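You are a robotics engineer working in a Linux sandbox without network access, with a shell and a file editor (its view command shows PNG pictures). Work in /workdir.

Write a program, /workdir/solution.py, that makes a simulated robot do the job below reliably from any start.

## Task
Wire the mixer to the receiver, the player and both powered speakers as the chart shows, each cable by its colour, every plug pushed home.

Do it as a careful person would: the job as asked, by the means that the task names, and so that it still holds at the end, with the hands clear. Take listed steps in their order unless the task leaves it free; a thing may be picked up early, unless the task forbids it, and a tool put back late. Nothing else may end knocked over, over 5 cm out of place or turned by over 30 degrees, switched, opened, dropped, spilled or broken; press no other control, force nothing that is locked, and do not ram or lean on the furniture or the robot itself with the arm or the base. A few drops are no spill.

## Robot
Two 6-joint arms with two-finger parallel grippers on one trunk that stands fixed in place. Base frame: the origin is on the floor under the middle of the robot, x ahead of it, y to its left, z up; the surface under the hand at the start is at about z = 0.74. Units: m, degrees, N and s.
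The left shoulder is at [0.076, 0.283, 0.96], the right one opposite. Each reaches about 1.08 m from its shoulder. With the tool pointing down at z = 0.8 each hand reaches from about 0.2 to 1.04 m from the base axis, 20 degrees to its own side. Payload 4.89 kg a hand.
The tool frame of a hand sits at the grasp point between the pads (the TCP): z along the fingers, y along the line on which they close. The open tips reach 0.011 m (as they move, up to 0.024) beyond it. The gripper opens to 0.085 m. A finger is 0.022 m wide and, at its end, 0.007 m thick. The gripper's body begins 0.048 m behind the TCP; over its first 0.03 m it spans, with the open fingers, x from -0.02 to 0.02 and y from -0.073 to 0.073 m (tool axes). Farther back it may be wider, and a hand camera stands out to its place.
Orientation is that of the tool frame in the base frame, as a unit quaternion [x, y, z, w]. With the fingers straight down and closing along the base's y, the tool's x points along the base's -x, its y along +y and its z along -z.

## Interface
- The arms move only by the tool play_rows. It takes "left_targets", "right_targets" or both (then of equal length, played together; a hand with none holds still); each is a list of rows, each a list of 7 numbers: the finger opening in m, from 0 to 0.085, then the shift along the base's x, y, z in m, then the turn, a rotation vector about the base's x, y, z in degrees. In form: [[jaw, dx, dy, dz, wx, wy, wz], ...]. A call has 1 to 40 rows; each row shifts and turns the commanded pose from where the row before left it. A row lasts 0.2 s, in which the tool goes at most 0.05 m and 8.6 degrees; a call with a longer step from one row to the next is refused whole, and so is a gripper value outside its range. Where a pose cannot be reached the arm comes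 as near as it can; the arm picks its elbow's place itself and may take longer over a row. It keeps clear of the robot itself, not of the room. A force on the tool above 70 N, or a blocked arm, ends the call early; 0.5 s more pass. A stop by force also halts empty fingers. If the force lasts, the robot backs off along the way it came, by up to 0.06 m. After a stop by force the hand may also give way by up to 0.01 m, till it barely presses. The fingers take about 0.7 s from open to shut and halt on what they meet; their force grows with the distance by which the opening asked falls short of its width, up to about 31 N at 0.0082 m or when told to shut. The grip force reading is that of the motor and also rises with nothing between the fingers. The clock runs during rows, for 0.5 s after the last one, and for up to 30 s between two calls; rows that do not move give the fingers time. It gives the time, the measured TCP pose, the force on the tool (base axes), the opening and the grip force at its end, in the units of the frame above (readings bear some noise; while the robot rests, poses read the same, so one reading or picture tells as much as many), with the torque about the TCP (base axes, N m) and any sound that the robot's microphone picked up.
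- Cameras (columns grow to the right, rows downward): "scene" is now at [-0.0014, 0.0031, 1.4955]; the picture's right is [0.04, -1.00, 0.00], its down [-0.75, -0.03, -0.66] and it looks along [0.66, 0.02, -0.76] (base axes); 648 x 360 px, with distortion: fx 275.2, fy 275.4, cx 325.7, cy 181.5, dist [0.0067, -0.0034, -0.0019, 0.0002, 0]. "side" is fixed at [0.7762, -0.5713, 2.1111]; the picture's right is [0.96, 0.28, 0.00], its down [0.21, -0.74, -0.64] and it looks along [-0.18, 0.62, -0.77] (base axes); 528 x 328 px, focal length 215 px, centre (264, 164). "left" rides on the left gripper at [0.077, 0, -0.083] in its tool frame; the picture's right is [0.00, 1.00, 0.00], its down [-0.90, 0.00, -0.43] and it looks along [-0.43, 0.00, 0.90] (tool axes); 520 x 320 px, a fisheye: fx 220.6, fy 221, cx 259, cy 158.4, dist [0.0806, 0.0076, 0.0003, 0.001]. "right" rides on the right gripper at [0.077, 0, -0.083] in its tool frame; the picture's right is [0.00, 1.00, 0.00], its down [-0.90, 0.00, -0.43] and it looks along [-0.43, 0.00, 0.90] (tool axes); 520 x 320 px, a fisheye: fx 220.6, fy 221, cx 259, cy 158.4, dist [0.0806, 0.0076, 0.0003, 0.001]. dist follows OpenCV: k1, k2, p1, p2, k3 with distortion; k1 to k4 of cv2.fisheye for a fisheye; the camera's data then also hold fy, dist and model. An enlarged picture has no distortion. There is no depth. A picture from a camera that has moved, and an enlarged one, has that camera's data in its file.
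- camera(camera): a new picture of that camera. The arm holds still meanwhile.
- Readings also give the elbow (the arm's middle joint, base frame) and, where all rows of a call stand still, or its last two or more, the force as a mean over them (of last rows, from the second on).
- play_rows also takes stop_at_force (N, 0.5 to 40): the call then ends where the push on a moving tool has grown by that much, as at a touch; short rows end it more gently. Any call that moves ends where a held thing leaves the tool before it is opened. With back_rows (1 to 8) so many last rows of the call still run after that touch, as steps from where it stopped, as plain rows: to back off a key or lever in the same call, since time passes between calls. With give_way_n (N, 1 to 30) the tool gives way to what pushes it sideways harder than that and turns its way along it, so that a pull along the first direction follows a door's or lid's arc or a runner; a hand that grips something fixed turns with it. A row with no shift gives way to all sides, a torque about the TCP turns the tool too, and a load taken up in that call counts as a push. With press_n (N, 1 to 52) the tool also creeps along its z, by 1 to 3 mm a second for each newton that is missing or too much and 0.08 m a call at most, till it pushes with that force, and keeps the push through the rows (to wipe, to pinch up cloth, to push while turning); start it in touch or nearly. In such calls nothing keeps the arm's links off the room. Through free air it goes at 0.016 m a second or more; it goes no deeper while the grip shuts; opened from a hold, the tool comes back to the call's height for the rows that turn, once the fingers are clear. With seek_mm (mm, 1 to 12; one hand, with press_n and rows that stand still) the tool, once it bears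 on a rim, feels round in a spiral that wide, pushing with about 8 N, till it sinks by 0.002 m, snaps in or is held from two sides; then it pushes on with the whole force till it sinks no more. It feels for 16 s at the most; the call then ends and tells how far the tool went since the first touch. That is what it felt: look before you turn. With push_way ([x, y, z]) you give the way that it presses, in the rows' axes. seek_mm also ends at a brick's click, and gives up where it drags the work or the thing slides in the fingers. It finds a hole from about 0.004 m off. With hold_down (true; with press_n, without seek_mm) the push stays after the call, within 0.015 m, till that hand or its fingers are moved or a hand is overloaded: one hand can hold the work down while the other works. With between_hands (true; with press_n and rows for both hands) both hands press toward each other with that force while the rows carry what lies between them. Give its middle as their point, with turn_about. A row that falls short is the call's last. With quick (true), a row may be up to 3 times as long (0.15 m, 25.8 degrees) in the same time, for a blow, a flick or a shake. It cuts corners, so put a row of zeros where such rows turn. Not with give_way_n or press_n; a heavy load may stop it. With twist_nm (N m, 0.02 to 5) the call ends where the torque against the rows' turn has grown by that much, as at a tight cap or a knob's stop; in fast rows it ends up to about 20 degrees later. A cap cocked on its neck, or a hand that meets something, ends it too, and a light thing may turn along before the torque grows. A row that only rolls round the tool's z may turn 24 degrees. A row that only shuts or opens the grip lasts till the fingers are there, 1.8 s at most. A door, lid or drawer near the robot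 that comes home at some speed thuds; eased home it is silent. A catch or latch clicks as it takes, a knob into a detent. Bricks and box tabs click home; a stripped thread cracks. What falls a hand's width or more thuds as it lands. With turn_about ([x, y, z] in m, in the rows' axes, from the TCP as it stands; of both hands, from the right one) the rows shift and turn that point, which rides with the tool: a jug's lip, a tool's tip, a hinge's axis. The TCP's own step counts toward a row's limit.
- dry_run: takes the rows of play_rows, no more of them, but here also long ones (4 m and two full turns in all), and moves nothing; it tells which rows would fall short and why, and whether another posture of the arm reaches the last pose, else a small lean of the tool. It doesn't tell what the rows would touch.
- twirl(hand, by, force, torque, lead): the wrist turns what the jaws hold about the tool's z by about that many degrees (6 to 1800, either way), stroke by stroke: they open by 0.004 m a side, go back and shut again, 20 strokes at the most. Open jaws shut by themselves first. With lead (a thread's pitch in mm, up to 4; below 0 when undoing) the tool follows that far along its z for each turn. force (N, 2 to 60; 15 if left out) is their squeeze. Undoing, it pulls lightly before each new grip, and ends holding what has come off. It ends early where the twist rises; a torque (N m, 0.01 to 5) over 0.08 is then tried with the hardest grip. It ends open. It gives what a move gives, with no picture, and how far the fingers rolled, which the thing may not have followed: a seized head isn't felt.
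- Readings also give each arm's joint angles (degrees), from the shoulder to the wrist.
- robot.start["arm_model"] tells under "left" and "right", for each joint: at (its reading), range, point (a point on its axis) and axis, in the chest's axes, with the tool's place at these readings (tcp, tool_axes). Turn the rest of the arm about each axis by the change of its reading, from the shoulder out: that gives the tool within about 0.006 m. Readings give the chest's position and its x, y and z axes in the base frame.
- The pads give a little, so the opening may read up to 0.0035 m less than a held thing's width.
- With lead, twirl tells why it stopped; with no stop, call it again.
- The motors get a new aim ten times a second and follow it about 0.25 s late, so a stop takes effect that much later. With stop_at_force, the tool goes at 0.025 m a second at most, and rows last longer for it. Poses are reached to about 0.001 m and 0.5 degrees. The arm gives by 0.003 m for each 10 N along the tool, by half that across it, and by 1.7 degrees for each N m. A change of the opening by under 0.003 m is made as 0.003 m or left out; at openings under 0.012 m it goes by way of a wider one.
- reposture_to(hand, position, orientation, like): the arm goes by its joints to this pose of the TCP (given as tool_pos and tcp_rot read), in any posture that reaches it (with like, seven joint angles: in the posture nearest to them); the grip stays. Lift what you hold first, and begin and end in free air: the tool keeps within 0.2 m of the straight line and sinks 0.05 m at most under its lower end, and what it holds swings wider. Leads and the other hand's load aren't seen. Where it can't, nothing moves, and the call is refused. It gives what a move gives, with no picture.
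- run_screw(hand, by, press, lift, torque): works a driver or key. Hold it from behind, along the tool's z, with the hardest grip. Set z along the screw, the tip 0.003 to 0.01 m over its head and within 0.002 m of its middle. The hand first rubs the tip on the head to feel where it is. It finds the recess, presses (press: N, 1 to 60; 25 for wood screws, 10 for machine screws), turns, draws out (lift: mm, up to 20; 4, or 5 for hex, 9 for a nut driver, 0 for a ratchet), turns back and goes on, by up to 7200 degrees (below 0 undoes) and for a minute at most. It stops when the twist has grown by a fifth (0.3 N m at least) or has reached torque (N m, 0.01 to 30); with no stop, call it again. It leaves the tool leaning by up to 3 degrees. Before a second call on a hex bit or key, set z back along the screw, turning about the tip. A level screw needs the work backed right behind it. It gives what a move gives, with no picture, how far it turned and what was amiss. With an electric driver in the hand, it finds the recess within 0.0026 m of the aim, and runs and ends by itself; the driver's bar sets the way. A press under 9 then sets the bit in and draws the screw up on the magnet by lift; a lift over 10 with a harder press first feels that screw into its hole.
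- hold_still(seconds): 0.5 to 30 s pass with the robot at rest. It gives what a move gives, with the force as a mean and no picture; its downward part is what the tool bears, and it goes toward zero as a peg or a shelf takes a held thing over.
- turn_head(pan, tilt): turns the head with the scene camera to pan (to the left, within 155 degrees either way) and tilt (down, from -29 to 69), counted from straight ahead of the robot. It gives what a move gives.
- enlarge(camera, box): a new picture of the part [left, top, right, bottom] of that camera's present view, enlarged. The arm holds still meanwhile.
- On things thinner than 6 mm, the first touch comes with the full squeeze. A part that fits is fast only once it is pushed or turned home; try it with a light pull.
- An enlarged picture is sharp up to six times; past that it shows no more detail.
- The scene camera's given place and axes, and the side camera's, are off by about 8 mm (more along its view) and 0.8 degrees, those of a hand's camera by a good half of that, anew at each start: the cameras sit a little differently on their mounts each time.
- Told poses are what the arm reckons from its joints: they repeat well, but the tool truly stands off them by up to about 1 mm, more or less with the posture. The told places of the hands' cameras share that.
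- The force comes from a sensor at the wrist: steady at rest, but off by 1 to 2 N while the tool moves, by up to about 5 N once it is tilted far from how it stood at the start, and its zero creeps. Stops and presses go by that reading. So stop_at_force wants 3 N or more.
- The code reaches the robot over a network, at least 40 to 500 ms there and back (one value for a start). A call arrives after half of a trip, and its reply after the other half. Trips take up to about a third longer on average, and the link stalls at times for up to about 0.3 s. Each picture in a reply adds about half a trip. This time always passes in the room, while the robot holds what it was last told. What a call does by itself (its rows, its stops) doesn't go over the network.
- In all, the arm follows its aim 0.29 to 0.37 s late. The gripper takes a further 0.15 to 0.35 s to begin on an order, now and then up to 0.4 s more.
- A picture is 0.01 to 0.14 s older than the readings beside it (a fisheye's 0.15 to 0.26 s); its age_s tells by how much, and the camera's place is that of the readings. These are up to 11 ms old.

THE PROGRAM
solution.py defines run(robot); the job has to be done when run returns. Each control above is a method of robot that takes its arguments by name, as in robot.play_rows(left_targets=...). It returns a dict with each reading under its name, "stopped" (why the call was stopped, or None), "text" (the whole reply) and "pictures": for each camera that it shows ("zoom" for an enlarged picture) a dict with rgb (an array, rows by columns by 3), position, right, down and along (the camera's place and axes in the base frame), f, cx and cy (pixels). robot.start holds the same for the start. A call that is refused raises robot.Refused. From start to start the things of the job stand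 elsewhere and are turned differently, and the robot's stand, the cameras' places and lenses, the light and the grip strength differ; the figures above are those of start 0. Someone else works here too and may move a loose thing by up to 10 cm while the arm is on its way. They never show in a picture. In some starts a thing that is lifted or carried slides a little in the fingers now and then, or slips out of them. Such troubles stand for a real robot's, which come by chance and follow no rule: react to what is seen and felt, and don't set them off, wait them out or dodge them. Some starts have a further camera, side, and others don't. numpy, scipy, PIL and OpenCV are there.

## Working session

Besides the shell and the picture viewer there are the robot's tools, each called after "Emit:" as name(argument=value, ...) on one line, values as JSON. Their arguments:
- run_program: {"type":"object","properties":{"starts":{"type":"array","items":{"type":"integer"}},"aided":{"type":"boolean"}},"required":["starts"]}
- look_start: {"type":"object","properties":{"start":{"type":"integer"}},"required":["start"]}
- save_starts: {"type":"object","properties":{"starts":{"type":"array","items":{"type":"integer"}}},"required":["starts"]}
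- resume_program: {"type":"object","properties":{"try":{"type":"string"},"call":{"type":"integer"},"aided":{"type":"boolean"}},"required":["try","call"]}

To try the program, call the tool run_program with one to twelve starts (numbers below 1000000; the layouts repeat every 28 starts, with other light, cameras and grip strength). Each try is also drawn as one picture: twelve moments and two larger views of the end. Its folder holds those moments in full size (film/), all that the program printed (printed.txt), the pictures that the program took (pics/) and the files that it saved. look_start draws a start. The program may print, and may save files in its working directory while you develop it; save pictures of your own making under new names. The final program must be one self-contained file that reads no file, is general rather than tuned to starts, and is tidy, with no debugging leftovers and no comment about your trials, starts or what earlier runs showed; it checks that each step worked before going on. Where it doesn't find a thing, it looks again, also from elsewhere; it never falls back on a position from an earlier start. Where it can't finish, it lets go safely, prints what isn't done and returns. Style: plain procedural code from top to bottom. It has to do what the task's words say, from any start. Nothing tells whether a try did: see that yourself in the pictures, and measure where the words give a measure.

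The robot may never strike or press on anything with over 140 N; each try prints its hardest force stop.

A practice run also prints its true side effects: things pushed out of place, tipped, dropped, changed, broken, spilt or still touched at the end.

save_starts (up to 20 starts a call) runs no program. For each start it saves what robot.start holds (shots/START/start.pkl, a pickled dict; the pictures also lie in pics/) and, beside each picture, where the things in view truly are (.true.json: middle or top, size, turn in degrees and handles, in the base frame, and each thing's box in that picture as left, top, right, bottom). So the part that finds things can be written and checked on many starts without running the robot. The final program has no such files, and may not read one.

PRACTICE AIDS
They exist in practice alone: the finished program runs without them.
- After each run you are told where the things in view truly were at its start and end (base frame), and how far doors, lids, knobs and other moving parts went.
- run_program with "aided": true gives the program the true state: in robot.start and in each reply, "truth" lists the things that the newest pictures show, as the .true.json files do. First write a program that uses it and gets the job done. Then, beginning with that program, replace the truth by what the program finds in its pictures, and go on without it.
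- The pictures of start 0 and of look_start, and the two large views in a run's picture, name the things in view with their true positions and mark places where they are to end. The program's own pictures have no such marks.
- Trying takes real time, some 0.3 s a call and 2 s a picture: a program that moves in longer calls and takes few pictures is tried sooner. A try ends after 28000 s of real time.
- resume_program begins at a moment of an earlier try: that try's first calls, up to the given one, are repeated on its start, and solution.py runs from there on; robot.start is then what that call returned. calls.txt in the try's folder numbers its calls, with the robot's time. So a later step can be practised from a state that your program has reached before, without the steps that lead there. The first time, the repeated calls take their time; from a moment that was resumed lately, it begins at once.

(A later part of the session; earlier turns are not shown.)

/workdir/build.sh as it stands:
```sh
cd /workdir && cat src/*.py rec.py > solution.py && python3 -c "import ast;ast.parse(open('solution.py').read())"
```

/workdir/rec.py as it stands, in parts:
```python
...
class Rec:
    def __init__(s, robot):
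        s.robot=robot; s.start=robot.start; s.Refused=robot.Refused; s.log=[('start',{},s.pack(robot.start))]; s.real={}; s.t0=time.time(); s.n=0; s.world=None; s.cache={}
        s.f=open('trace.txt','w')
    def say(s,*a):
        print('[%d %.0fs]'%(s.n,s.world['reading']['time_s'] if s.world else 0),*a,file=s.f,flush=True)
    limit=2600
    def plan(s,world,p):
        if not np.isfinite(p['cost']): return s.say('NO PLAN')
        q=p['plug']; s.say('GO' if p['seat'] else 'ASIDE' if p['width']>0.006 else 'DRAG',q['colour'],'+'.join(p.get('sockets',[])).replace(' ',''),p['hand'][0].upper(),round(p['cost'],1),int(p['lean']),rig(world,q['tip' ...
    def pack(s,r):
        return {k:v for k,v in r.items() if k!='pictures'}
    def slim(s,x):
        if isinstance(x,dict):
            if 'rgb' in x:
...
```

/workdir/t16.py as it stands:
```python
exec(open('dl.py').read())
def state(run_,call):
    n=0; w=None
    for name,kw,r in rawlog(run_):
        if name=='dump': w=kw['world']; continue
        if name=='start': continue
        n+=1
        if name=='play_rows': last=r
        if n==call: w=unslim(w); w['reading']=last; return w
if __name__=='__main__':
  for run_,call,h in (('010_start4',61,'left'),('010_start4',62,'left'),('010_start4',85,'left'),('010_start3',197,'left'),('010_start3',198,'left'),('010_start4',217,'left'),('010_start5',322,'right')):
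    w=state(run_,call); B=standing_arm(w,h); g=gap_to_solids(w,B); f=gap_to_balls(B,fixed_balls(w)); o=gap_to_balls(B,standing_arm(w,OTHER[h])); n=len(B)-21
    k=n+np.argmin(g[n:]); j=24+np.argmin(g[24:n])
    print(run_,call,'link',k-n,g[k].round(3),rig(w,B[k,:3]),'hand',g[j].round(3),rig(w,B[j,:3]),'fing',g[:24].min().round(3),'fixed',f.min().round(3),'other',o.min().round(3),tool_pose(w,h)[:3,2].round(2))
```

```bash
cd /workdir && cat fake.py && cat src/f_plan.py
```

```text
# smoke test: a fake robot that obeys rows and replays stored pictures
exec(open('dl.py').read()); np.set_printoptions(precision=3,suppress=True)
from t16 import state
run_='010_start3'; L=[kw for n,kw,_ in rawlog(run_) if n=='dump']; d=unslim(L[0]); w=d['world']
w.update(heard=set(),tries=dict.fromkeys(WIRING,0),tried=[],plugs={},cables={}); w['jaw']=dict.fromkeys(HANDS,OPEN)
class Fake:
    n=0; t=0
    def play_rows(s,**kw):
        h='left' if 'left_targets' in kw else 'right'; rows=np.array(kw[h+'_targets']); assert len(rows)<=40 and np.isfinite(rows).all()
        assert np.linalg.norm(rows[:,1:4],axis=1).max()<=0.05 and np.linalg.norm(rows[:,4:],axis=1).max()<=8.6 and 0<=rows[0,0]<=0.085
        P=tool_pose(w,h)
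        for r in rows: P=nudged(P,np.r_[r[1:4],np.radians(r[4:])]); s.t+=max(0.2,np.linalg.norm(r[1:4])/0.022 if 'stop_at_force' in kw else 0)
        s.t+=1
        if 'seek_mm' in kw: P=shifted(P,0.01*np.array(kw['push_way']))
        r=dict(w['reading']); r[h+'_tool_pos']=P[:3,3]; r[h+'_tcp_rot']=Rotation.from_matrix(P[:3,:3]).as_quat(); r['stopped']=None
        r[h+'_width']=rows[0,0] or 0.0145; r['text']='heard: snap' if 'press_n' in kw and 'seek_mm' not in kw else ''; r['time_s']=s.t; return r
w['robot']=Fake(); k=[0]
def snapshot(world,hand,target,radius):
    k[0]+=radius>0.07; return {**d['views'][k[0]%3],'close':False}
_m=match_plug
def match_plug(world,view,plug,*a): return {**_m(world,view,plug,*a),'tip':plug['tip'],'axis':plug['axis'],'quality':0.5}
R.limit=700
R.say=lambda *a: a[0] in ('survey','held','check','reached','shut','pushed','rocked') or print('[%d %d]'%(w['robot'].t,time.process_time()),*a)
wire_up(w)


# ---------------------------------------------------------------- planning grips

WORKING_LEANS = (36, 46, 56, 66)
STANDOFF = 0.045
HOVER = 0.016
SAG = 5


def plug_frame(plug):
    """The pose with its origin at the plug's tip and its z along the plug."""
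    return make_pose(plug["tip"], np.stack([*side_axes(plug["axis"]), plug["axis"]], 1))


def plug_shift(old, new):
    """The shortest motion that takes one pose of a plug to another."""
    rotation = turn(np.cross(old["axis"], new["axis"]), angle_between(old["axis"], new["axis"]))
    return make_pose(new["tip"] - rotation @ old["tip"], rotation)


def seated_plug(world, colour, socket):
    mouth, way = socket_of(world, socket)
    return {"colour": colour, "tip": mouth + KIND[colour]["depth"] * way, "axis": way}


def other_cables(world, colour):
    return np.concatenate([NOTHING] + [points for other, points in world["cables"].items() if other != colour])


def clutter_near(world, colour, own):
    """Points of the cables and loose plugs round some balls that hold a part of the cable of this colour."""
    cable = world["cables"].get(colour, NOTHING)
    points = [other_cables(world, colour), cable[gap_to_balls(as_balls(cable, 0.0), own) > 0]]
    for plug in itertools.chain(*world["plugs"].values()):
        if plug["colour"] != colour or gap_to_balls(as_balls(plug_middle(plug), 0.0), own) > 0:
            balls, (up, side) = plug_balls([plug]), side_axes(plug["axis"])
            points += [balls[:, :3] + (balls[:, 3:] - CABLE_RADIUS) * way for way in (up, side, -side)]
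    points = np.concatenate(points)
    return points[gap_to_balls(as_balls(points, 0.07), own) < 0]


def caught_by_fingers(poses, jaws, points):
    """For each pose, how many of the points lie between the fingers or in their way."""
    local = carry(np.linalg.inv(poses), points)
    return np.sum((np.abs(local[..., 0]) < 0.0135) & (np.abs(local[..., 1]) < np.reshape(jaws, (-1, 1)) / 2 + 0.009)
                  & (local[..., 2] < 0.025) & (local[..., 2] > -0.05), 1)


def grips_on(world, point, axis, width, leans, clutter):
    """Grips on a round thing just behind a point of its axis, the best for each side and lean. lean is the
    angle of the tool to the axis, bite how far the fingers reach past it, slack their play about the thing."""
    up, side = side_axes(axis)
    ways = list(itertools.product(leans, [-8, 8, *range(-180, 180, 15)]))
    depths = list(itertools.product([0.015, 0.013, 0.011, *np.arange(0.0098, width / 5, -0.0007)],
                                    (max(0.013, 0.024 - width), max(0.006, 0.016 - width))))
    lean, roll, bite, slack = np.array([way + depth for way in ways for depth in depths]).T[..., None]
    sin, cos = np.abs(np.sin(np.radians(lean))), np.cos(np.radians(lean))
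    out = np.cos(np.radians(roll)) * up + np.sin(np.radians(roll)) * side
    z, x = cos * axis - sin * out, np.sign(lean) * (sin * axis + cos * out)
    end = point - 0.011 * sin * axis - (bite - 0.011 * np.abs(cos)) * out
    poses = np.tile(np.eye(4), (len(end), 1, 1))
    poses[:, :3] = np.stack([x, np.cross(z, x), z, end - tip_reach(width) * z], -1)
    jaws = width + slack[:, 0]
    cost = (0.63 * width / bite[:, 0]) ** 2 + 0.005 / slack[:, 0] + 1.5 * caught_by_fingers(poses, jaws, clutter)
    for jaw in np.unique(jaws):
        balls = place_balls(poses[jaws == jaw], np.concatenate([finger_balls(width), finger_balls(jaw)]))
        gap = gap_to_fixed(world, balls, table=False).min(1)
        height = np.min(balls[..., 2] - balls[..., 3], 1) - table_height(world)
        cost[jaws == jaw] += np.where((gap > 0.001) & (height > 0.0002), 2 * ramp(gap, 0.005, 0.001), np.inf)
    best = cost.reshape(len(ways), -1).argmin(1) + np.arange(len(ways)) * len(depths)
    return [{"cost": cost[k], "pose": poses[k], "jaw": jaws[k], "lean": lean[k, 0], "width": width}
            for k in best if np.isfinite(cost[k])]


def plug_grips(world, plug, front, leans):
    """Grips on a plug that leave so much of its front free."""
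    kind = KIND[plug["colour"]]
    own = as_balls(plug["tip"] - np.arange(0.02, kind["length"] + 0.02, 0.006)[:, None] * plug["axis"], 0.009)
    return grips_on(world, plug["tip"] - front * plug["axis"], plug["axis"], 2 * kind["radius"], leans,
                    clutter_near(world, plug["colour"], own))


def lead_grips(world, plug):
    """Grips on the cable behind a plug; the farther back and the less well seen, the more they cost."""
    path, grips = lead_of(world, plug), []
    gone = np.r_[0, np.cumsum(np.linalg.norm(np.diff(path, axis=0), axis=1))]
    for along in np.arange(0.014, min(gone[-1] - 0.008, 0.24), 0.016):
        piece = np.array([np.interp(along + np.linspace(-0.02, 0.02, 9), gone, values) for values in path.T]).T
        point, axis = piece[2:-2].mean(0), unit(piece[:3].sum(0) - piece[-3:].sum(0))
        clutter = clutter_near(world, plug["colour"], as_balls(piece, 0.007))
        extra = 3 + 40 * along + 5 * np.mean(times_shown(world, piece[2:-2]) < 3)
        for grip in grips_on(world, point + 0.011 * axis, axis, 2 * CABLE_RADIUS, (90, -90, 60, -120), clutter):
            grips.append({**grip, "cost": grip["cost"] + extra, "along": along})
    return grips


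def arm_costs(world, hand, poses, jaw, ignore=None):
    """What it costs to bring the hand along its z to each pose; endless where that can't be done."""
    cost = np.zeros(len(poses))
    for stack in (poses, backed_off(poses, STANDOFF)):
        fingers, rest, angles = room_at(world, hand, stack, jaw)
        spare = solve_arm(world["arms"][hand], stack)[1]
        cost += np.where((rest > 0.004) & (fingers > -0.0005), ramp(rest, 0.012, 0.004), np.inf)
        cost += 60 * brushing(world, place_balls(stack, hand_balls(jaw)), ignore)
        cost += ramp(spare, 20, 8) + 4 * ramp(spare, 9, 2) + np.abs(angles[:, 0]) / 120
    return cost


def within_reach(world, hand, plug, grips):
    """Those of the grips that this hand can take, with the arm's costs added, the best first."""
    plans = []
    for jaw in {grip["jaw"] for grip in grips}:
        some = [grip for grip in grips if grip["jaw"] == jaw]
        for grip, cost in zip(some, arm_costs(world, hand, np.array([grip["pose"] for grip in some]), jaw)):
            if np.isfinite(cost):
                cost += grip["cost"] + 4 * times_tried(world, grip["pose"])
                plans.append({**grip, "cost": cost, "hand": hand, "plug": plug})
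    return sorted(plans, key=lambda plan: plan["cost"])


def cheapest(plans):
    return min(plans, key=lambda plan: plan["cost"], default={"cost": np.inf})


def times_tried(world, poses):
    return sum((np.linalg.norm(old[:3, 3] - poses[..., :3, 3], axis=-1) < 0.008)
               & (angle_between(old[:3, 2], poses[..., :3, 2]) < 18) for old in world["tried"])


def as_held(plan, pose):
    """The plan's plug in the frame of a tool that grips it at this pose; tether is the cable beyond the grip."""
    plug = outer_plug(np.linalg.inv(pose), plan["plug"])
    tether = max(plug.get("lead", CABLE_LENGTH[plug["colour"]]) - plan.get("along", 0), 0.03)
    return {**plug, "width": plan["width"], "tether": tether, "snags": []}


def room_in_push(world, hand, held, poses):
    """The gap that hand and arm keep at each pose when the push makes them sag round the held plug."""
    return room_at(world, hand, poses @ tilted(np.eye(4), held["tip"], LEFT, -SAG), held["width"])[1]


def seat_poses(world, hand, held, socket):
    """Tool poses, all round, that hold the plug home in the socket, and what each costs."""
    home, kind = seated_plug(world, held["colour"], socket), KIND[held["colour"]]
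    rolls = np.array([make_pose(0, turn(UP, roll)) for roll in range(0, 360, 6)])
    poses, jaw = plug_frame(home) @ rolls @ np.linalg.inv(plug_frame(held)), held["width"] + 0.008
    costs = 15 * ramp(room_in_push(world, hand, held, poses), 0.006, -0.009)
    poses = poses @ tilted(np.eye(4), held["tip"], LEFT, kind["cocking"])
    hovering = shifted(poses, -(kind["depth"] + HOVER) * home["axis"])
    costs[np.minimum(*room_at(world, hand, hovering, held["width"])[:2]) < 0] = np.inf
    costs += arm_costs(world, hand, shifted(poses, -0.002 * home["axis"]), jaw, held["colour"])
    sides = across(-poses[:, :3, 2], home["axis"])
    costs += caught_by_fingers(poses, jaw, other_cables(world, held["colour"])) / 2 + times_tried(world, poses) / 2
    for anchor in anchors(world, held["colour"]):
        costs += ramp(sides @ (anchor - home["tip"]), 0, 0.3)
    return poses, costs + angle_between(sides, side_axes(home["axis"])[0]) / 60


def way_in(world, hand, socket, pose, missed=()):
    """How far beside a socket to bring the held plug up to the panel, so that on its way over it shoves
    cables off the socket instead of pinning them there. missed lists ways that didn't lead in."""
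    held, (mouth, way) = world["held"][hand], socket_of(world, socket)
    offsets = plane_grid(0, *side_axes(way), 0.024, 0.004).reshape(-1, 3)
    cables = other_cables(world, held["colour"]) - mouth
    cables = cables[(cables @ way > -0.03) & (cables @ way < 0.004) & (np.linalg.norm(cables, axis=1) < 0.07)]
    apart = np.linalg.norm(np.cross(cables - offsets[:, None], way), axis=-1).min(1, initial=1)
    costs = 3 * ramp(apart, 0.02, 0.008) + 50 * np.linalg.norm(offsets, axis=1)
    for offset in missed if len(cables) else ():
        costs += 2 * ramp(np.linalg.norm(offsets - offset, axis=1), 0.02, 0)
    for gap in (0.002, HOVER):
        poses = shifted(np.array([pose] * len(offsets)), offsets - (KIND[held["colour"]]["depth"] + gap) * way)
        load = gap_to_balls(place_balls(poses, plug_balls([held])), fixed_balls(world)).min(1)
        room = np.min([load, *room_at(world, hand, poses, held["width"])[:2]], 0)
        costs[room < min(0.003, room[len(room) // 2])] = np.inf
    return offsets[np.argmin(costs)]


def winding(world, hand, start, poses):
    """A cost for rolling the hand so far on the way to each pose that the cable may wind round it."""
    rolls = solve_arm(world["arms"][hand], np.concatenate([[start], poses]))[0][:, 5]
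    return 5 * ramp(np.abs(rolls[1:] - rolls[0]), 0, 260) ** 2


def plans_to_seat(world, plug, sockets):
    """Grips from which the plug can go straight into whichever of the sockets it is meant for."""
    grips, plans = plug_grips(world, plug, KIND[plug["colour"]]["depth"] + 0.004, WORKING_LEANS), []
    for hand, lean in itertools.product(HANDS, WORKING_LEANS):
        some = within_reach(world, hand, plug, [grip for grip in grips if grip["lean"] == lean])[:3]
        for plan in some:
            seats = [seat_poses(world, hand, as_held(plan, plan["pose"]), socket) for socket in sockets]
            cost = np.mean([np.min(costs + winding(world, hand, plan["pose"], poses)) for poses, costs in seats])
            plans.append({**plan, "cost": plan["cost"] + cost + abs(lean - 48) / 15, "seat": True})
    return plans


def fold_of(plug):
    """Where the fold in the middle of a plug's cable lies if the cable runs straight from the plug."""
    return plug_tail(plug) - CABLE_LENGTH[plug["colour"]] / 2 * plug["axis"]


def resting_places(world, plug, socket):
    """The best poses of a plug on the open table from which a hand could take it to the socket, and their costs."""
    colour, kind = plug["colour"], KIND[plug["colour"]]
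    spots = itertools.product(np.arange(-0.11, 0.14, 0.03), np.arange(-0.42, 0.43, 0.03))
    spots = carry(world["devices"]["mixer"], [(x, y, kind["radius"] - MIXER_HEIGHT) for x, y in spots])
    walls = gap_to_solids(world, as_balls(spots + 0.04 * UP, 0.0), table=False)
    strain = np.max([0 * walls] + [np.linalg.norm(spots - end, axis=1) for end in anchors(world, colour)], 0)
    costs = 4 * ramp(walls, 0.1, 0.05) + 25 * np.maximum(strain / plug.get("lead", CABLE_LENGTH[colour]) - 0.55, 0)
    things = np.r_[as_balls(other_cables(world, colour), 0.0), plug_balls(itertools.chain(*world["plugs"].values()))]
    costs += 4 * ramp(gap_to_balls(as_balls(spots, 0.0), things), 0.06, 0.01)
    costs += 8 * np.linalg.norm(spots - plug_middle(plug), axis=1)
    ahead, sides = from_mixer(world, spots)[:, 0], np.sign(from_mixer(world, spots)[:, 1])
    costs += ramp(ahead, -0.05, -0.11) + 8 * ramp(ahead, 0.04, -0.11) * (from_mixer(world, plug["tip"])[0] < -0.19)
    costs += 6 * (sides != (-1 if socket in ("OUT L", "OUT R", "right INPUT") else 1))
    chosen = np.ravel([[k for k in np.argsort(costs) if walls[k] > 0.05 and sides[k] == side][:30] for side in (1, -1)])
    rests = [{"colour": colour, "axis": axis, "tip": spot + kind["middle"] * axis}
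             for spot in spots[chosen] for axis in (turn(UP, k) @ AHEAD for k in range(0, 360, 20))]
    costs, frames = np.repeat(costs[chosen], 18), np.array([plug_frame(rest) for rest in rests])
    grips = plug_grips({**world, "cables": {}, "plugs": {}}, rests[0], kind["depth"] + 0.004, [56])
    grip = {**min(grips, key=lambda grip: grip["cost"]), "plug": rests[0]}
    poses, held = frames @ np.linalg.inv(frames[0]) @ grip["pose"], as_held(grip, grip["pose"])
    ease = np.min([arm_costs(world, hand, poses, grip["jaw"], colour) + seat_poses(world, hand, held, socket)[1].min()
                   for hand in HANDS] + [np.full(len(rests), 20.0)], 0)
    costs += ndimage.convolve1d(ease.reshape(-1, 18), [0.05, 0.15, 0.6, 0.15, 0.05], mode="wrap").ravel()
    folds = np.array([fold_of(rest) for rest in rests])
    costs += 6 * np.linalg.norm((folds - fold_of(plug))[:, :2], axis=1)
    for end in anchors(world, colour):
        costs += 3 * ramp(np.linalg.norm(folds - end, axis=1) / CABLE_LENGTH[colour], 0.45, 0.85)
    lead = place_balls(frames, np.array([(0.02, 0, -back, 0.02) for back in (0.07, 0.1, 0.13, 0.16)]))
    costs += 0.5 * np.sum(gap_to_solids(world, lead) < 0, 1) + 2 * ramp(from_mixer(world, folds)[:, 0], -0.2, -0.3)
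    best = np.argsort(costs)[:300]
    return frames[best], costs[best]


def rest_poses(world, hand, tool, held, places):
    """Tool poses that lay a held plug on each of the places, and what each costs. A plug that is held
    by its cable is only shifted over the table and turned about the vertical."""
    (frames, costs), plug = places, outer_plug(tool, held)
    if held["width"] > 2 * CABLE_RADIUS:
        side = across(-tool[:3, 2], plug["axis"])
        frame = make_pose(plug["tip"], np.stack([side, np.cross(plug["axis"], side), plug["axis"]], 1))
    else:
        height = min(plug["tip"][2] + 0.01 * abs(plug["axis"][2]), plug_tail(plug)[2])
        frame = plug_frame({"tip": np.r_[plug["tip"][:2], height], "axis": across(plug["axis"], UP)})
    poses, jaw = shifted(frames @ np.linalg.inv(frame) @ tool, 0.002 * UP), held["width"] + 0.008
    poses[:, 2, 3] += np.maximum(0.002 - gap_to_solids(world, place_balls(poses, finger_balls(jaw))).min(1), 0)
    costs = costs + 15 * ramp(tautness(world, held, poses), 0.7, 1.1) + winding(world, hand, tool, poses)
    return poses, costs + arm_costs(world, hand, poses, jaw, held["colour"])


def plans_to_shift(world, plug, socket):
    """Grips, on a plug or its cable, that will do to take it to a better place."""
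    leans, plans = (46, 66, 90, 114, -66, -90, -114, -134), []
    grips = [plug_grips(world, plug, KIND[plug["colour"]]["middle"] - ahead, leans)
             for ahead in (0.011, 0.02, 0.028) if "quality" in plug]
    places = resting_places(world, plug, socket)
    for hand, some in itertools.product(HANDS, [sum(grips, []), lead_grips(world, plug)]):
        for plan in within_reach(world, hand, plug, some)[:6]:
            cost = rest_poses(world, hand, plan["pose"], as_held(plan, plan["pose"]), places)[1].min()
            cost += 1 + 2.5 * world["shifts"].count((plug["colour"], plan["width"]))
            plans.append({**plan, "cost": plan["cost"] + cost, "seat": False})
    return plans
```

```bash
cd /workdir && cat src/g_track.py src/c_room.py
```

```text
# ---------------------------------------------------------------- keeping track of the cables

FIRST_SOCKETS = ("LINE 3", "OUT B", "OUT A", "OUT L", "OUT R")
SEARCH_SPOTS = [(0.03, 0.22, -0.03), (0.03, -0.22, -0.03), (0.06, 0, 0.02), (-0.15, 0.15, -0.03), (-0.15, -0.15, -0.03),
                (0.05, 0.45, -0.03), (0.05, -0.45, -0.03)]

# A plug that seems to stand out of its socket by less than this is home.
HOME = 0.0017


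def open_sockets(world, colour):
    return [socket for socket in WIRING[colour] if socket not in world["seated"]]


def next_socket(world, colour):
    return max(open_sockets(world, colour), key=FIRST_SOCKETS.count)


def known_plugs(world, colour):
    return [plug for plug in world["seated"].values() if plug["colour"] == colour] + world["plugs"][colour]


def settled(world, plug):
    """The plug, at its exact height and level if it lies flat on the table."""
    kind, middle = KIND[plug["colour"]], plug_middle(plug)
    level = table_height(world) + kind["radius"]
    if middle[2] > level + 0.002 or abs(plug["axis"][2]) > 0.07:
        return plug
    axis = across(plug["axis"], UP)
    return {**plug, "axis": axis, "tip": np.r_[middle[:2], level] + kind["middle"] * axis}


def credit(world, plug):
    """How far a sighted plug can be believed: more if a cable leaves it, less if a close look has denied it."""
    denied = sum(np.linalg.norm(place - plug_middle(plug)) < 0.008 for place in world["denied"])
    return plug["quality"] + 0.1 * (len(lead_of(world, plug)) > 4) - 0.2 * denied


def survey_cables(world, middle, swing=0):
    """Looks at the place from four sides and brings the record of cables and loose plugs up to date."""
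    middle, table, views = np.array(middle), table_height(world), []
    while gap_to_solids(world, as_balls(middle[None], 0.015))[0] < 0:
        middle += [-0.005, 0, 0.003]
    for x, y in ((0.05, 0.6), (0.5, 0), (0.05, -0.6), (-0.65, 0), (0, 0), (-1, 0.6), (-1, -0.6)):
        view = look(world, HANDS, middle, 0.22, turn(UP, swing) @ (x, y, 1), 0.39) if len(views) < 4 else None
        views += [view] if view else []
    if len(views) < 2:
        return
    world["views"] = views

    def unseen(points):
        return (times_shown(world, points) < 2) | (np.abs(points - middle).max(-1) > 0.235)

    for colour, cable in trace_cables(world, views, middle, 0.24).items():
        wanted = len(open_sockets(world, colour))
        found = [settled(world, plug) for plug in find_plugs(world, views, colour, cable)] if wanted else []
        line = centre_line(world, views, colour, cable, found + list(world["seated"].values()))
        old = world["cables"].get(colour, NOTHING)
        world["cables"][colour] = np.concatenate([line, old[unseen(old)]])
        found += [plug for plug in world["plugs"].get(colour, []) if unseen(plug_balls([plug])[:, :3]).any()
                  and gap_to_balls(plug_balls([plug]), plug_balls(found)).min() > -0.007]
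        found = sorted(found, key=lambda plug: -credit(world, plug))[:wanted]
        world["plugs"][colour] = [plug for plug in found if credit(world, plug) > SURE + 0.07]
        if colour == "white":
            # Much else is white too, so above the table only what hangs on a plug counts.
            cable = world["cables"][colour]
            leads = [lead_of(world, plug)[1:] for plug in known_plugs(world, colour)]
            world["cables"][colour] = np.unique(np.concatenate([cable[cable[:, 2] < table + 0.012], *leads]), axis=0)
        if world["plugs"][colour]:
            world["last seen"][colour] = np.mean([plug_middle(plug) for plug in world["plugs"][colour]], 0)
    R.say('survey', rig(world, middle), len(views), {c: [round(float(p['quality']), 2) for p in P] for c, P in world['plugs'].items() if P})  # dev
    R.dump('survey', world, views=views, mid=middle)  # dev


def forget(world, colour, near):
    """Drops the record of a cable that has been moved, and notes where to look for it."""
    world["plugs"][colour] = []
    world["cables"].pop(colour, None)
    world["last seen"][colour] = near


def unseen_plug(world, colour):
    """A guess, as a list of one or none, at a plug that doesn't show: where its cable is lost from sight."""
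    known = known_plugs(world, colour)
    path = lead_of(world, known[0]) if known else NOTHING
    if len(path) < 12:
        return []
    axis = unit(path[-1] - path[-4])
    return [{"colour": colour, "tip": path[-1] + KIND[colour]["length"] * axis, "axis": axis,
             "lead": np.linalg.norm(np.diff(path, axis=0), axis=1).sum()}]


def locate(world, colour):
    """Finds a cable's loose plugs afresh: first where they were last, then along the cable, then all over."""
    if colour in world["stuck"]:
        return [world["stuck"].pop(colour)]
    spots = list(carry(world["devices"]["mixer"], SEARCH_SPOTS))
    last = world["last seen"].get(colour, spots[0])
    spots = [last + 0.2 * (spots[2] - last)] + sorted(spots, key=lambda spot: np.linalg.norm(spot - last))
    forget(world, colour, last)
    for count in range(len(spots) + 1):
        survey_cables(world, spots.pop(0), (0, 40, -40)[(count + world["tries"][colour] // 3) % 3])
        plugs, cable = world["plugs"][colour], world["cables"].get(colour, NOTHING)
        if len(plugs) == len(open_sockets(world, colour)):
            return plugs
        guess = unseen_plug(world, colour)
        if (plugs and count >= 1) or (guess and count >= 2) or not spots:
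            break
        if count == 0 and len(cable) > 8:
            spots.insert(0, (cable.mean(0) + plug_middle(guess[0])) / 2 if guess else cable.mean(0))
    return plugs + guess


def look_at_face(world, hands, plug, way):
    """The gender that a close picture of an XLR plug's face shows, or None."""
    low = plug["tip"] - 0.008 * side_axes(plug["axis"])[0] + 0.002 * plug["axis"]
    view = look(world, hands, low, 0.055, way, 0.22)
    gender = view and read_gender(world, view, plug)
    R.say('face', plug['colour'], rig(world, plug['tip']), bool(view), gender)  # dev
    if view: R.dump('face', world, views=[view], plugs=[plug])  # dev
    return gender


def tell_genders(world, plugs):
    """Notes the genders of an XLR cable's loose plugs, if one of their faces can be seen."""
    for plug in plugs:
        if "quality" in plug and not any(other.get("gender") for other in plugs):
            plug["gender"] = look_at_face(world, HANDS, plug, plug["axis"] + 0.9 * side_axes(plug["axis"])[0])
    for plug, other in itertools.permutations(plugs, 2):
        if other.get("gender"):
            plug["gender"] = "male" if other["gender"] == "female" else "female"


def sockets_for(world, plug):
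    """The free sockets that this plug may be meant for."""
    output, inlet = WIRING[plug["colour"]]
    free = open_sockets(world, plug["colour"])
    if "socket" in plug:
        return [plug["socket"]]
    return {"female": [output], "male": [inlet]}.get(plug.get("gender"), free) if len(free) > 1 else free


def aligned(world, view, name):
    """The view, shifted so that the rims of a device's sockets lie just where the picture shows them."""
    pose, eye = device_pose(world, name), camera_pose(world, view)[:3, 3]
    first, second = side_axes(pose[:3, :3] @ DEVICES[name]["faces"])
    spokes = np.array([np.cos(k) * first + np.sin(k) * second for k in np.arange(32) * np.pi / 16])
    rims, darker = [], []
    for kind, place in DEVICES[name]["marks"].values():
        if kind != "knob":
            rims.append(carry(pose, place) + RINGS[kind][kind != "hole"] * spokes)
            darker.append(-spokes if kind == "hole" else spokes)
    rims, darker = np.concatenate(rims), np.concatenate(darker)
    shown = line_is_free(world, eye, rims + 0.004 * unit(eye - rims), plug_balls(world["seated"].values()))
    shifts = plane_grid(0, *side_axes(unit(pose[:3, 3] - eye)), 0.002, 0.0001).reshape(-1, 1, 3)
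    bright = np.log(view["rgb"].mean(-1) + 20)
    inner, outer = (sample(bright, project(world, view, rims + by * darker + shifts)) for by in (-0.0008, 0.0008))
    score = np.clip(inner - outer, -0.5, 1) @ shown - 500 * np.linalg.norm(shifts[:, 0], axis=1)
    return {**view, "tool": shifted(view["tool"], -shifts[np.argsort(score)[-8:], 0].mean(0))}


def plug_in_socket(world, views, socket):
    """The plug that was pushed into a socket as the pictures show it, with how far it stands out."""
    views = [aligned(world, view, HOME_OF[socket]) for view in views]
    home = seated_plug(world, world["pushed"][socket], socket)
    plugs = [{**home, "tip": home["tip"] - out * home["axis"]}
             for out in np.arange(0, KIND[home["colour"]]["depth"], 0.001)]
    plug = max(plugs, key=lambda plug: likeness(world, views, plug))
    plug = fit_plug(world, sorted(views, key=lambda view: likeness(world, [view], plug))[-4:], plug, 0.001, 2)
    return {**plug, "socket": socket, "out": (home["tip"] - plug["tip"]) @ home["axis"]}


def lies_loose(world, plug):
    """Whether the plug that ought to be at this place is found loose, close by or elsewhere."""
    colour = plug["colour"]
    forget(world, colour, plug_tail(plug))
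    survey_cables(world, plug_middle(plug))
    near = [np.linalg.norm(plug_middle(other) - plug_middle(plug)) < 0.06 for other in world["plugs"][colour]]
    return any(near) or len(near) == len(open_sockets(world, colour))


def review_socket(world, views, socket, popped):
    """Sets the record of a socket by what the pictures show, and takes more of them where they leave doubt."""
    colour, plug = world["pushed"][socket], plug_in_socket(world, views, socket)
    home = seated_plug(world, colour, socket)
    if plug["quality"] < SURE or plug["out"] > HOME:
        R.say('doubt', socket, round(plug['quality'], 2), round(plug['out'] * 1000, 1))  # dev
        more = look_round(world, plug_middle(home), 0.075, ((-0.2, 1, 0.7), (-1, 0, 0.35), (-0.2, -1, 0.7)), 0.28)
        plug = plug_in_socket(world, views + more, socket)
        R.dump('doubt', world, views=more, plugs=[plug])  # dev
    R.say('review', socket, round(plug['quality'], 2), round(plug['out'] * 1000, 1))  # dev
    was_home = world["seated"].pop(socket, None)
    if was_home and plug["quality"] < SURE and lies_loose(world, home):
        R.say('lies loose')  # dev
        return
    if plug["quality"] < (0.3 if not was_home else FAINT if popped else 0.07):
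        return
    if plug["out"] > (0.0045 if was_home else HOME):
        world["stuck"][colour] = plug
        return
    world["seated"][socket] = home
    if plug["out"] > HOME + 0.001 * world["pressed"].count(socket):
        world["crept"].append(plug)


def review_sockets(world):
    """Looks whether the plugs that have been pushed in are home, have crept out, are stuck half way or are gone."""
    popped = "pop" in world["heard"]
    world.update(heard=set(), slipped=False, stuck={}, crept=[])
    for names in (("left speaker",), ("mixer", "receiver", "player"), ("right speaker",)):
        sockets = [socket for socket in world["pushed"] if HOME_OF[socket] in names]
        if sockets:
            places = np.array([plug_middle(seated_plug(world, world["pushed"][socket], socket)) for socket in sockets])
            middle = (places.min(0) + places.max(0)) / 2
            radius = max(np.linalg.norm(places - middle, axis=1).max() + 0.03, 0.1)
            views = look_round(world, middle, radius, ((-0.6, 0.7, 0.7), (-0.6, -0.7, 0.7), (-1, 0, 0.8)), 0.36)
            for socket in sockets if len(views) > 1 else ():
                review_socket(world, views, socket, popped)
            R.dump('review', world, views=views, plugs=list(world['seated'].values()))  # dev


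# ---------------------------------------------------------------- free space

def solid_boxes(world):
    """Lower and upper corners, in the mixer's frame, of the table, the chart and the devices."""
    boxes = [((-0.2, -0.9, -0.8), (0.6, 0.9, -MIXER_HEIGHT)), ((0.34, -0.3, -0.1), (0.6, 0.3, 0.42))]
    for name, device in DEVICES.items():
        place = from_mixer(world, device_pose(world, name)[:3, 3])
        boxes += [place + box for box in np.array(device["boxes"])]
    return np.array(boxes, np.float32)


def gap_to_solids(world, balls, table=True):
    """The distance from each ball (x, y, z, radius) to the nearest solid; below zero inside one."""
    x, y, z = np.moveaxis(from_mixer(world, balls[..., :3]), -1, 0).astype(np.float32, order="C")
    gap = np.full(x.shape, 9, np.float32)
    for low, high in solid_boxes(world)[0 if table else 1:]:
        a, b, c = (np.maximum(low[k] - v, v - high[k]) for k, v in enumerate((x, y, z)))
        outside = np.sqrt(np.maximum(a, 0) ** 2 + np.maximum(b, 0) ** 2 + np.maximum(c, 0) ** 2)
        gap = np.minimum(gap, outside + np.minimum(np.maximum(np.maximum(a, b), c), 0))
    return gap - balls[..., 3]


def gap_to_balls(balls, others):
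    """The distance from each ball to the nearest of the others."""
    if not len(others):
        return np.full(balls.shape[:-1], 9.0)
    distance, nearest = cKDTree(others[:, :3]).query(balls[..., :3], distance_upper_bound=0.2)
    return np.minimum(distance, 9) - np.r_[others[:, 3], 0][nearest] - balls[..., 3]


def as_balls(points, radius):
    return np.concatenate([points, np.broadcast_to(radius, points.shape[:-1])[..., None]], -1)


def fixed_balls(world):
    """Balls that fill the mixer's knobs and faders, the plugs that are home and the stiff start of their cables."""
    controls, plugs = as_balls(carry(world["devices"]["mixer"], MIXER_CONTROLS), 0.009), world["seated"].values()
    stubs = [as_balls(plug_tail(plug) - np.outer([0.004, 0.01, 0.016], plug["axis"]), 0.0035) for plug in plugs]
    return np.concatenate([controls, plug_balls(plugs), *stubs])


def gap_to_fixed(world, balls, table=True):
    return np.minimum(gap_to_solids(world, balls, table), gap_to_balls(balls, fixed_balls(world)))


def arm_balls(world, hand, poses, jaw):
    """Balls that fill an arm and its hand at each of a stack of tool poses."""
    own = np.concatenate([finger_balls(jaw), hand_balls(jaw)])
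    return np.concatenate([place_balls(poses, own), solve_arm(world["arms"][hand], poses)[2]], 1)


def line_is_free(world, eyes, points, balls):
    """Whether no solid and none of the balls stands between the eyes and the points."""
    start = from_mixer(world, eyes)
    way = from_mixer(world, points) - start + 1e-9
    free = np.ones(way.shape[:-1], bool)
    for low, high in solid_boxes(world):
        a, b = (low + 0.002 - start) / way, (high - 0.002 - start) / way
        free &= np.maximum(np.minimum(a, b).max(-1), 0) > np.minimum(np.maximum(a, b).min(-1), 1)
    for middle, radius in zip(from_mixer(world, balls[:, :3]), balls[:, 3]):
        share = np.clip(np.sum((middle - start) * way, -1) / np.sum(way * way, -1), 0, 1)
        free &= np.linalg.norm(start + share[..., None] * way - middle, axis=-1) > radius
    return free


def in_sight(world, view, points):
    """Whether the points lie in the picture, hidden neither by a device nor by an arm."""
    eye, pixels = camera_pose(world, view)[:3, 3], project(world, view, points)
    inside = np.all((pixels > 1) & (pixels < np.array(view["rgb"].shape[1::-1]) - 2), -1)
    balls = view["arms"][np.linalg.norm(view["arms"][:, :3] - eye, axis=1) > 0.045]
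    return inside & line_is_free(world, eye, points, balls)


def times_shown(world, points):
    """In how many pictures of the last look at the cables each point is in sight."""
    return np.sum([in_sight(world, view, points) for view in world["views"]], 0)
```

```bash
cd /workdir && cat mkresume.py && python3 tr.py 016/30 | sed -n '/\[3[89][0-9] /,/\[4[5-9][0-9] /p' | cut -c1-200 | head -50
```

```text
# usage: mkresume.py run/start:call 'python statements using world'
import sys,base64
from t16 import *
a,c=sys.argv[1].split(':'); w=state('%s_start%s'%tuple(a.split('/')),int(c))
keep={k:w[k] for k in ('arms','mount','gains','devices','cables','last seen','pushed','seated','tries','jaw')}
keep['plugs']={k:[] for k in WIRING}
keep['lenses']={h:{**v,'slim':{},'rgb':np.zeros(v['rgb'].shape[:2]+(0,))} for h,v in w['lenses'].items()}
src=''.join(open(f).read() for f in sorted(glob.glob('src/*.py')))
src+='''
def run(robot):
    import pickle,base64
    world={"robot":robot,"reading":robot.start,"held":{},"heard":set(),"slipped":False,"views":[],"stuck":{},"crept":[],"pressed":[],"tried":[],"shifts":[],"denied":[]}
    world.update(pickle.loads(base64.b64decode(%r)))
    R.world=world
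    world["reading"]=robot.hold_still(seconds=0.5)
    %s
'''%(base64.b64encode(pickle.dumps(keep)),sys.argv[2])
open('solution.py','w').write(src+open('rec.py').read())
print(list(w['seated']))
```

```bash
cd /workdir && cat tr.py | head -30; awk -F'[][ ]' '$2>=360 && $2<=470' runs/016_start30/trace.txt | cut -c1-220
```

```text
import sys,re
for d in sys.argv[1:]:
    d='%s_start%s'%tuple(d.split('/')); out=[]; t=0
    for l in open(f'runs/{d}/trace.txt'):
        m=re.match(r'\[(\d+) (\d+)s\] *(.*)',l.rstrip())
        if not m: continue
        c,t,b=m.groups(); b=re.sub(r'(?<!\d)0\.','.',re.sub(r' +',' ',b).replace('[ ','[').replace(' ]',']'))
        w=b.split()
        if w[0]=='survey': out.append('s'); continue
        if w[0] in('gender','reached','shut','brought','direct','SEATED'): continue
        if w[0]=='face': out.append('f:'+w[-1][0]); continue
        if w[0]=='check':
            if float(w[1])<0.38: out.append('chk'+w[1])
            continue
        if w[0]=='review':
            if float(w[-2])<0.3 or float(w[-1])>2: out.append(b)
            continue
        if w[0]=='held':
            a=float(re.search(r'\] ([\d.]+) ',b).group(1))
            if a>5 or '/' not in w[1] or min(map(float,w[1].split('/')))<0.3: out.append('h%s:%d°'%(w[1],a))
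            continue
        if w[0]=='!':
            s='/'.join(re.findall('snap|pop|thud|click',' '.join(re.findall('heard:[^|]*',b))))
            for k,v in (('thing left','LEFT-TOOL'),('changed by as much','touch'),('grown','touch'),('passed its limit','FORCE'),('blocked','BLOCKED'),('out of reach','REACH')):
                if k in b: s+=' '+v+'@'+c; break
            if not s and 'first touch' not in b: s='!'+b[2:90]
            if s: out.append(s.strip())
            continue
        if w[0] in('pushed','rocked'):
            if not out[-1].startswith('snap'): out.append(b[:b.index(']')+1])
[362 1346s] held 0.45/0.48 [1.239 0.827 2.749] 0.6 0.0172 [-0.5, 0.1, 0.5]
[364 1348s]      ! the right tool went since the first touch: [0.0166, -0.0028, 0.0027] | heard: snap | stopped in row 3 (right hand): it sank and bears again, or is held from two sides
[364 1360s] pushed 22 [ 1.4 -1.9  0.7] 1.6 [-1.9, 0.7, 1.4]
[364 1360s] SEATED left INPUT
[376 1385s] survey [ 0.158 -0.151 -0.028] 4 {'orange': [0.52, 0.5]}
[380 1405s] gender share 0.452
[380 1405s] face orange [ 0.135 -0.176 -0.04 ] True female
[380 1405s] direct 16.2
[380 1405s] ASIDE orange OUTR R 10.5 90 [ 0.135 -0.176 -0.04 ] [-0.3  1.   0. ] [-0.  0. -1.] 0.032
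[383 1425s] check 0.51 [ 0.871 -1.363  0.012]
[384 1429s] reached [-0.173 -0.071  0.026] [-0.2, 0.4, -0.3]
[385 1431s] shut 0.0187 35.0 [-0.4, 0.4, -0.3]
[388 1444s] laid [-0.071 -0.222 -0.038] [-0.77  0.64 -0.  ] True
[400 1472s] survey [-0.018 -0.204 -0.032] 4 {'orange': [0.61, 0.55]}
[403 1486s] gender share 0.524
[403 1486s] face orange [-0.071 -0.223 -0.04 ] True female
[403 1486s] direct 6.8
[403 1486s] GO orange OUTR R 6.8 46 [-0.071 -0.223 -0.04 ] [-0.8  0.6  0. ] [-0.54  0.44 -0.72] 0.032
[405 1500s] check 0.57 [ 0.488 -0.887 -0.011]
[406 1503s] reached [ 0.796 -0.011  0.194] [0.5, -0.6, -0.6]
[407 1505s] shut 0.0172 34.7 [0.7, -0.5, 0.0]
[409 1521s] brought OUT R 4.1 [ 0.39  0.54 -0.75]
[412 1524s] held 0.47/0.46 [-0.165  0.933  0.495] 1.4 0.0172 [1.1, -0.3, 0.3]
[414 1526s]      ! the right tool went since the first touch: [0.0002, -0.0066, -0.0062] | stopped in row 3 (right hand): it sank and bears again, or is held from two sides
[414 1538s] pushed 22 [ 2.9 -5.6 14.5] -0.2 [0.6, -0.7, 2.0]
[418 1541s] held 0.49/0.46 [-0.721  0.502 -1.263] 1.4 0.0172 [1.1, 0.0, -0.4]
[420 1544s]      ! the right tool went since the first touch: [-0.0038, -0.0008, -0.006] | stopped in row 3 (right hand): it sank and bears again, or is held from two sides
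[420 1547s] pushed 26 [-2.3  0.2 13.4] 3.0 [0.9, -0.6, 1.1]
[424 1550s] held 0.51/0.44 [-1.901 -1.583 -0.907] 4.4 0.0175 [1.1, -0.1, -0.4]
[426 1552s]      ! the right tool went since the first touch: [0.0021, -0.0098, -0.005]
[426 1569s] pushed 30 [  4.4 -10.2  15. ] -0.7 [2.9, 1.9, 7.8]
[429 1584s] laid [-0.053 -0.388 -0.038] [-0.17 -0.98 -0.  ] True
[441 1611s] survey [-0.028 -0.27  -0.032] 4 {'orange': [0.5, 0.48]}
[443 1622s] face orange [ 0.191 -0.155 -0.039] True None
[445 1626s] gender share 0.313
[445 1626s] face orange [-0.056 -0.389 -0.04 ] True female
[445 1626s] direct 5.9
[445 1626s] GO orange OUTR R 5.9 56 [-0.056 -0.389 -0.04 ] [-0.3 -0.9  0. ] [-0.18 -0.53 -0.83] 0.032
[448 1634s] check 0.51 [-1.675  1.995  0.053]
[449 1637s] reached [-0.015 -0.36  -0.338] [-1.4, 0.9, 0.5]
[450 1639s] shut 0.0172 34.5 [-1.7, 0.7, 0.5]
[452 1654s] brought OUT R 3.6 [ 0.16  0.77 -0.62]
[456 1662s] held 0.52/0.43 [-1.012  1.239  1.046] 1.6 0.0172 [1.3, -0.8, -0.7]
[458 1664s]      ! the right tool went since the first touch: [0.0001, -0.0081, -0.0047] | stopped in row 3 (right hand): it sank and bears again, or is held from two sides
[458 1674s] pushed 22 [ 1.2 -6.6 15.8] 1.6 [2.0, -2.0, 3.8]
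[463 1679s] held 0.53/0.48 [-0.812 -0.323  0.962] 3.2 0.0175 [1.3, 0.0, -0.4]
[465 1681s]      ! the right tool went since the first touch: [-0.0005, -0.0045, -0.0066] | stopped in row 3 (right hand): it sank and bears again, or is held from two sides
[465 1688s] pushed 26 [ 2.4 -1.7 14.3] 1.6 [0.9, -0.3, 1.8]
[469 1692s] held 0.51/0.46 [-0.934 -0.133 -0.637] 0.6 0.0175 [1.3, -0.5, -0.7]
```

```bash
cd /workdir && python3 mkresume.py 016/30:400 'work_on(world,"orange"); R.say("open",open_sockets(world,"orange")); review_sockets(world)'
```

```text
['LINE 3', 'LINE OUT', 'OUT B', 'MIC 2', 'MIC 1', 'OUT A', 'OUT L', 'left INPUT']
```

Emit:
resume_program(try="016_start30", call=400, aided=true)

```text
start 30: the program ran to its end; ended at 1673 s after 59 calls; force stops 0; side effects: none; picture: runs/017_start30/film.png
truly, at the start (base frame, m): white cable middle [0.361, -0.406, 0.737]; white female plug middle [0.414, -0.251, 0.749], turned -30.0 degrees; white male plug middle [0.451, -0.272, 0.749], turned -26.0 degrees; orange cable middle [0.704, -0.404, 0.743]; orange female plug middle [0.67, -0.271, 0.749], turned -168.0 degrees; orange male plug middle [0.709, -0.259, 0.749], turned 155.0 degrees; yellow cable middle [0.506, 0.227, 0.751]; yellow female plug middle [0.548, 0.116, 0.749], turned -145.0 degrees; yellow male plug middle [0.571, 0.114, 0.749], turned -145.0 degrees; green cable middle [0.63, 0.17, 0.743]; green female plug middle [0.632, 0.041, 0.749], turned 54.0 degrees; green male plug middle [0.673, 0.049, 0.749], turned 157.0 degrees; purple cable middle [0.481, 0.253, 0.746]; purple jack plug middle [0.411, 0.141, 0.749], turned 171.0 degrees; purple jack plug middle [0.452, 0.121, 0.747], turned 171.0 degrees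; right demo speaker input middle [0.736, -0.395, 0.845], slid to 0.0 (shut 0.0, open 0.0)
truly, at the end (base frame, m): white cable middle [0.596, 0.062, 0.831]; white female plug middle [0.527, -0.13, 0.8], turned 28.0 degrees; white male plug middle [0.716, 0.254, 0.845], turned -88.0 degrees; orange cable middle [0.549, -0.271, 0.776]; orange female plug middle [0.528, -0.17, 0.8], turned 10.0 degrees; orange male plug middle [0.712, -0.254, 0.749], turned 112.0 degrees; yellow cable middle [0.562, -0.036, 0.874]; yellow female plug middle [0.661, -0.023, 0.8], turned -92.0 degrees; yellow male plug middle [0.527, 0.03, 0.8], turned -180.0 degrees; green cable middle [0.594, -0.069, 0.869]; green female plug middle [0.661, -0.073, 0.799], turned 91.0 degrees; green male plug middle [0.528, -0.01, 0.8], turned -44.0 degrees; purple cable middle [0.52, -0.148, 0.824]; purple jack plug middle [0.67, -0.153, 0.852], turned -90.0 degrees; purple jack plug middle [0.527, -0.05, 0.791], turned 6.0 degrees; demo mixer right output middle [0.527, -0.17, 0.78], slid to -0.0 (shut 0.0, open 0.0)
truly, parts that move: right demo speaker input slides from 0 (shut) to 0 (open) mm: 0 at the start, 0 to 0 on the way, 0 at the end; demo mixer right output slides from 0 (shut) to 0 (open) mm: -0 at the start, -0 to -0 on the way, -0 at the end; right demo speaker link output slides from 0 (shut) to 0 (open) mm: 0 at the start, 0 to 0 on the way, 0 at the end; demo mixer left output slides from 0 (shut) to 0 (open) mm: -0 at the start, -0 to -0 on the way, -0 at the end; demo mixer channel two socket slides from 0 (shut) to 0 (open) mm: -0 at the start, -0 to -0 on the way, -0 at the end; left demo speaker link output slides from 0 (shut) to 0 (open) mm: 0 at the start, 0 to 0 on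 the way, -0 at the end; left demo speaker input slides from 0 (shut) to 0 (open) mm: 0 at the start, 0 to 0 on the way, 0 at the end; receiver output b slides from 0 (shut) to 0 (open) mm: 0 at the start, 0 to 0 on the way, 0 at the end
REAL {'hold_still': (1, 1), 'play_rows': (39, 405), 'enlarge': (19, 40)} 467 cpu 23
```

```bash
cd /workdir && cut -c1-220 runs/017_start30/trace.txt; grep -n '' runs/016_start38/trace.txt | awk -F'[][ ]' '$2>=385 && $2<=440' | cut -c1-200 | head -40
```

```text
[11 1496s] survey [ 0.142 -0.157 -0.028] 4 {'orange': [0.65, 0.6]}
[13 1511s] no route left 0 1.3 -0.027
[15 1515s]      ! right hand out of reach, approached as far as the arm can: row 8 (row 8: the arm would meet the robot's body; short by 0.019 m and 6.0 degrees)
[17 1525s] gender share 0.464
[17 1525s] face orange [-0.071 -0.223 -0.04 ] True female
[17 1525s] direct 7.2
[17 1525s] GO orange OUTR R 7.2 46 [-0.071 -0.223 -0.04 ] [-0.8  0.6  0. ] [-0.53  0.45 -0.72] 0.032
[19 1534s] check 0.57 [0.197 0.084 0.004]
[20 1538s] reached [ 0.154  0.086 -0.206] [0.6, -0.5, -0.4]
[21 1540s] shut 0.0172 35.1 [0.5, -0.5, -0.1]
[23 1556s] brought OUT R 4.7 [ 0.63  0.21 -0.74]
[26 1567s] held 0.45/0.48 [-0.237  0.711  0.484] 1.4 0.0172 [0.5, 0.1, 0.2]
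[26 1567s] aside [-12.  16.   0.]
[28 1570s]      ! the right tool went since the first touch: [-0.0047, 0.0006, -0.0063] | stopped in row 3 (right hand): it sank and bears again, or is held from two sides
[28 1578s] pushed 22 [-3.3  0.7 10.1] 2.0 [0.6, 0.4, 0.4]
[32 1583s] held 0.48/0.44 [-2.577 -0.836  1.869] 4.2 0.0172 [0.3, 0.0, 0.2]
[32 1583s] aside [  8. -24.   0.]
[34 1587s]      ! the right tool went since the first touch: [-0.0032, -0.0005, -0.0105] | heard: snap | stopped in row 3 (right hand): it sank and bears again, or is held from two sides
[34 1592s] pushed 26 [ 1.1  0.3 -0.7] 0.9 [-1.1, 0.3, 1.9]
[34 1592s] SEATED OUT R
[36 1597s] open ['right INPUT']
[45 1624s] review left INPUT 0.77 0.2
[51 1634s] review LINE 3 0.65 -0.6
[51 1634s] review LINE OUT 0.55 -0.8
[51 1634s] doubt OUT B 0.35 0.2
[59 1673s] review OUT B 0.58 -0.2
[59 1673s] review MIC 2 0.65 0.5
[59 1673s] review MIC 1 0.72 -0.4
[59 1673s] review OUT A 0.39 0.1
[59 1673s] review OUT L 0.53 0.8
[59 1673s] review OUT R 0.66 0.3
158:[392 1306s] survey [ 0.061 -0.107  0.002] 4 {'orange': [0.6]}
159:[392 1306s] direct 3.7
160:[392 1306s] GO orange rightINPUT R 3.7 46 [ 0.187 -0.15  -0.036] [0.7 0.7 0.1] [ 0.51  0.57 -0.64] 0.032
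161:[394 1331s] check 0.51 [-0.233 -1.263 -0.101]
162:[395 1334s] reached [-0.273 -0.781 -0.054] [-1.6, 3.0, -1.4]
163:[396 1336s] shut 0.0173 41.9 [-1.3, 3.5, -1.5]
164:[398 1345s] brought right INPUT 1.4 [ 0.75 -0.44 -0.5 ]
165:[399 1345s] held 0.44 [0.051 0.014 0.05 ] 0.1 0.0173 [-1.4, 4.1, -4.2]
166:[401 1346s]      ! the right tool went since the first touch: [0.0186, 0.0034, 0.0045] | heard: snap | stopped in row 3 (right hand): it sank and bears again, or is held from two sides
167:[401 1358s] pushed 22 [ 0.7  0.  -1.2] -4.3 [-5.0, 3.7, -3.5]
168:[401 1358s] SEATED right INPUT
169:[409 1376s] review left INPUT 0.72 0.2
170:[417 1392s] doubt LINE 3 0.23 -2.5
171:[427 1419s] review LINE 3 0.2 -1.7
172:[427 1419s] review LINE OUT 0.63 -0.0
173:[427 1419s] review MIC 2 0.56 0.4
174:[427 1419s] review OUT B 0.52 0.1
175:[427 1419s] review MIC 1 0.71 0.7
176:[427 1419s] review OUT A 0.55 0.2
177:[427 1419s] review OUT L 0.69 0.9
178:[427 1419s] review OUT R 0.71 -0.1
179:[435 1450s] review right INPUT 0.58 0.0
```

```bash
cd /workdir && ls runs | sed 's/_start/ /' | awk '{a[$1]=a[$1]" "$2"("$2%28")"} END{for(k in a) print k, a[k]}' | sort; sed -i 's/limit=2600/limit=3200/' rec.py; sh build.sh; wc solution.py
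```

```text
003  0(0)
004  0(0)
005  0(0)
006  0(0)
007  0(0)
008  0(0) 19(19) 24(24) 8(8)
009  0(0) 1(1) 12(12) 14(14) 2(2) 3(3) 4(4) 5(5) 6(6) 7(7) 8(8) 9(9)
010  0(0) 1(1) 3(3) 4(4) 5(5) 7(7)
011  0(0) 1(1) 10(10) 2(2) 3(3) 4(4) 5(5) 6(6) 7(7) 9(9)
012  0(0) 1(1) 11(11) 13(13) 15(15) 16(16) 17(17) 18(18) 2(2) 20(20) 4(4) 6(6)
013  21(21) 22(22) 23(23) 25(25) 26(26) 27(27) 31(3) 32(4) 34(6) 41(13) 45(17) 46(18)
014  21(21)
015  21(21)
016  28(0) 29(1) 30(2) 33(5) 35(7) 36(8) 37(9) 38(10) 40(12) 42(14) 47(19) 52(24)
017  30(2)
  2044  12950 107421 solution.py
```

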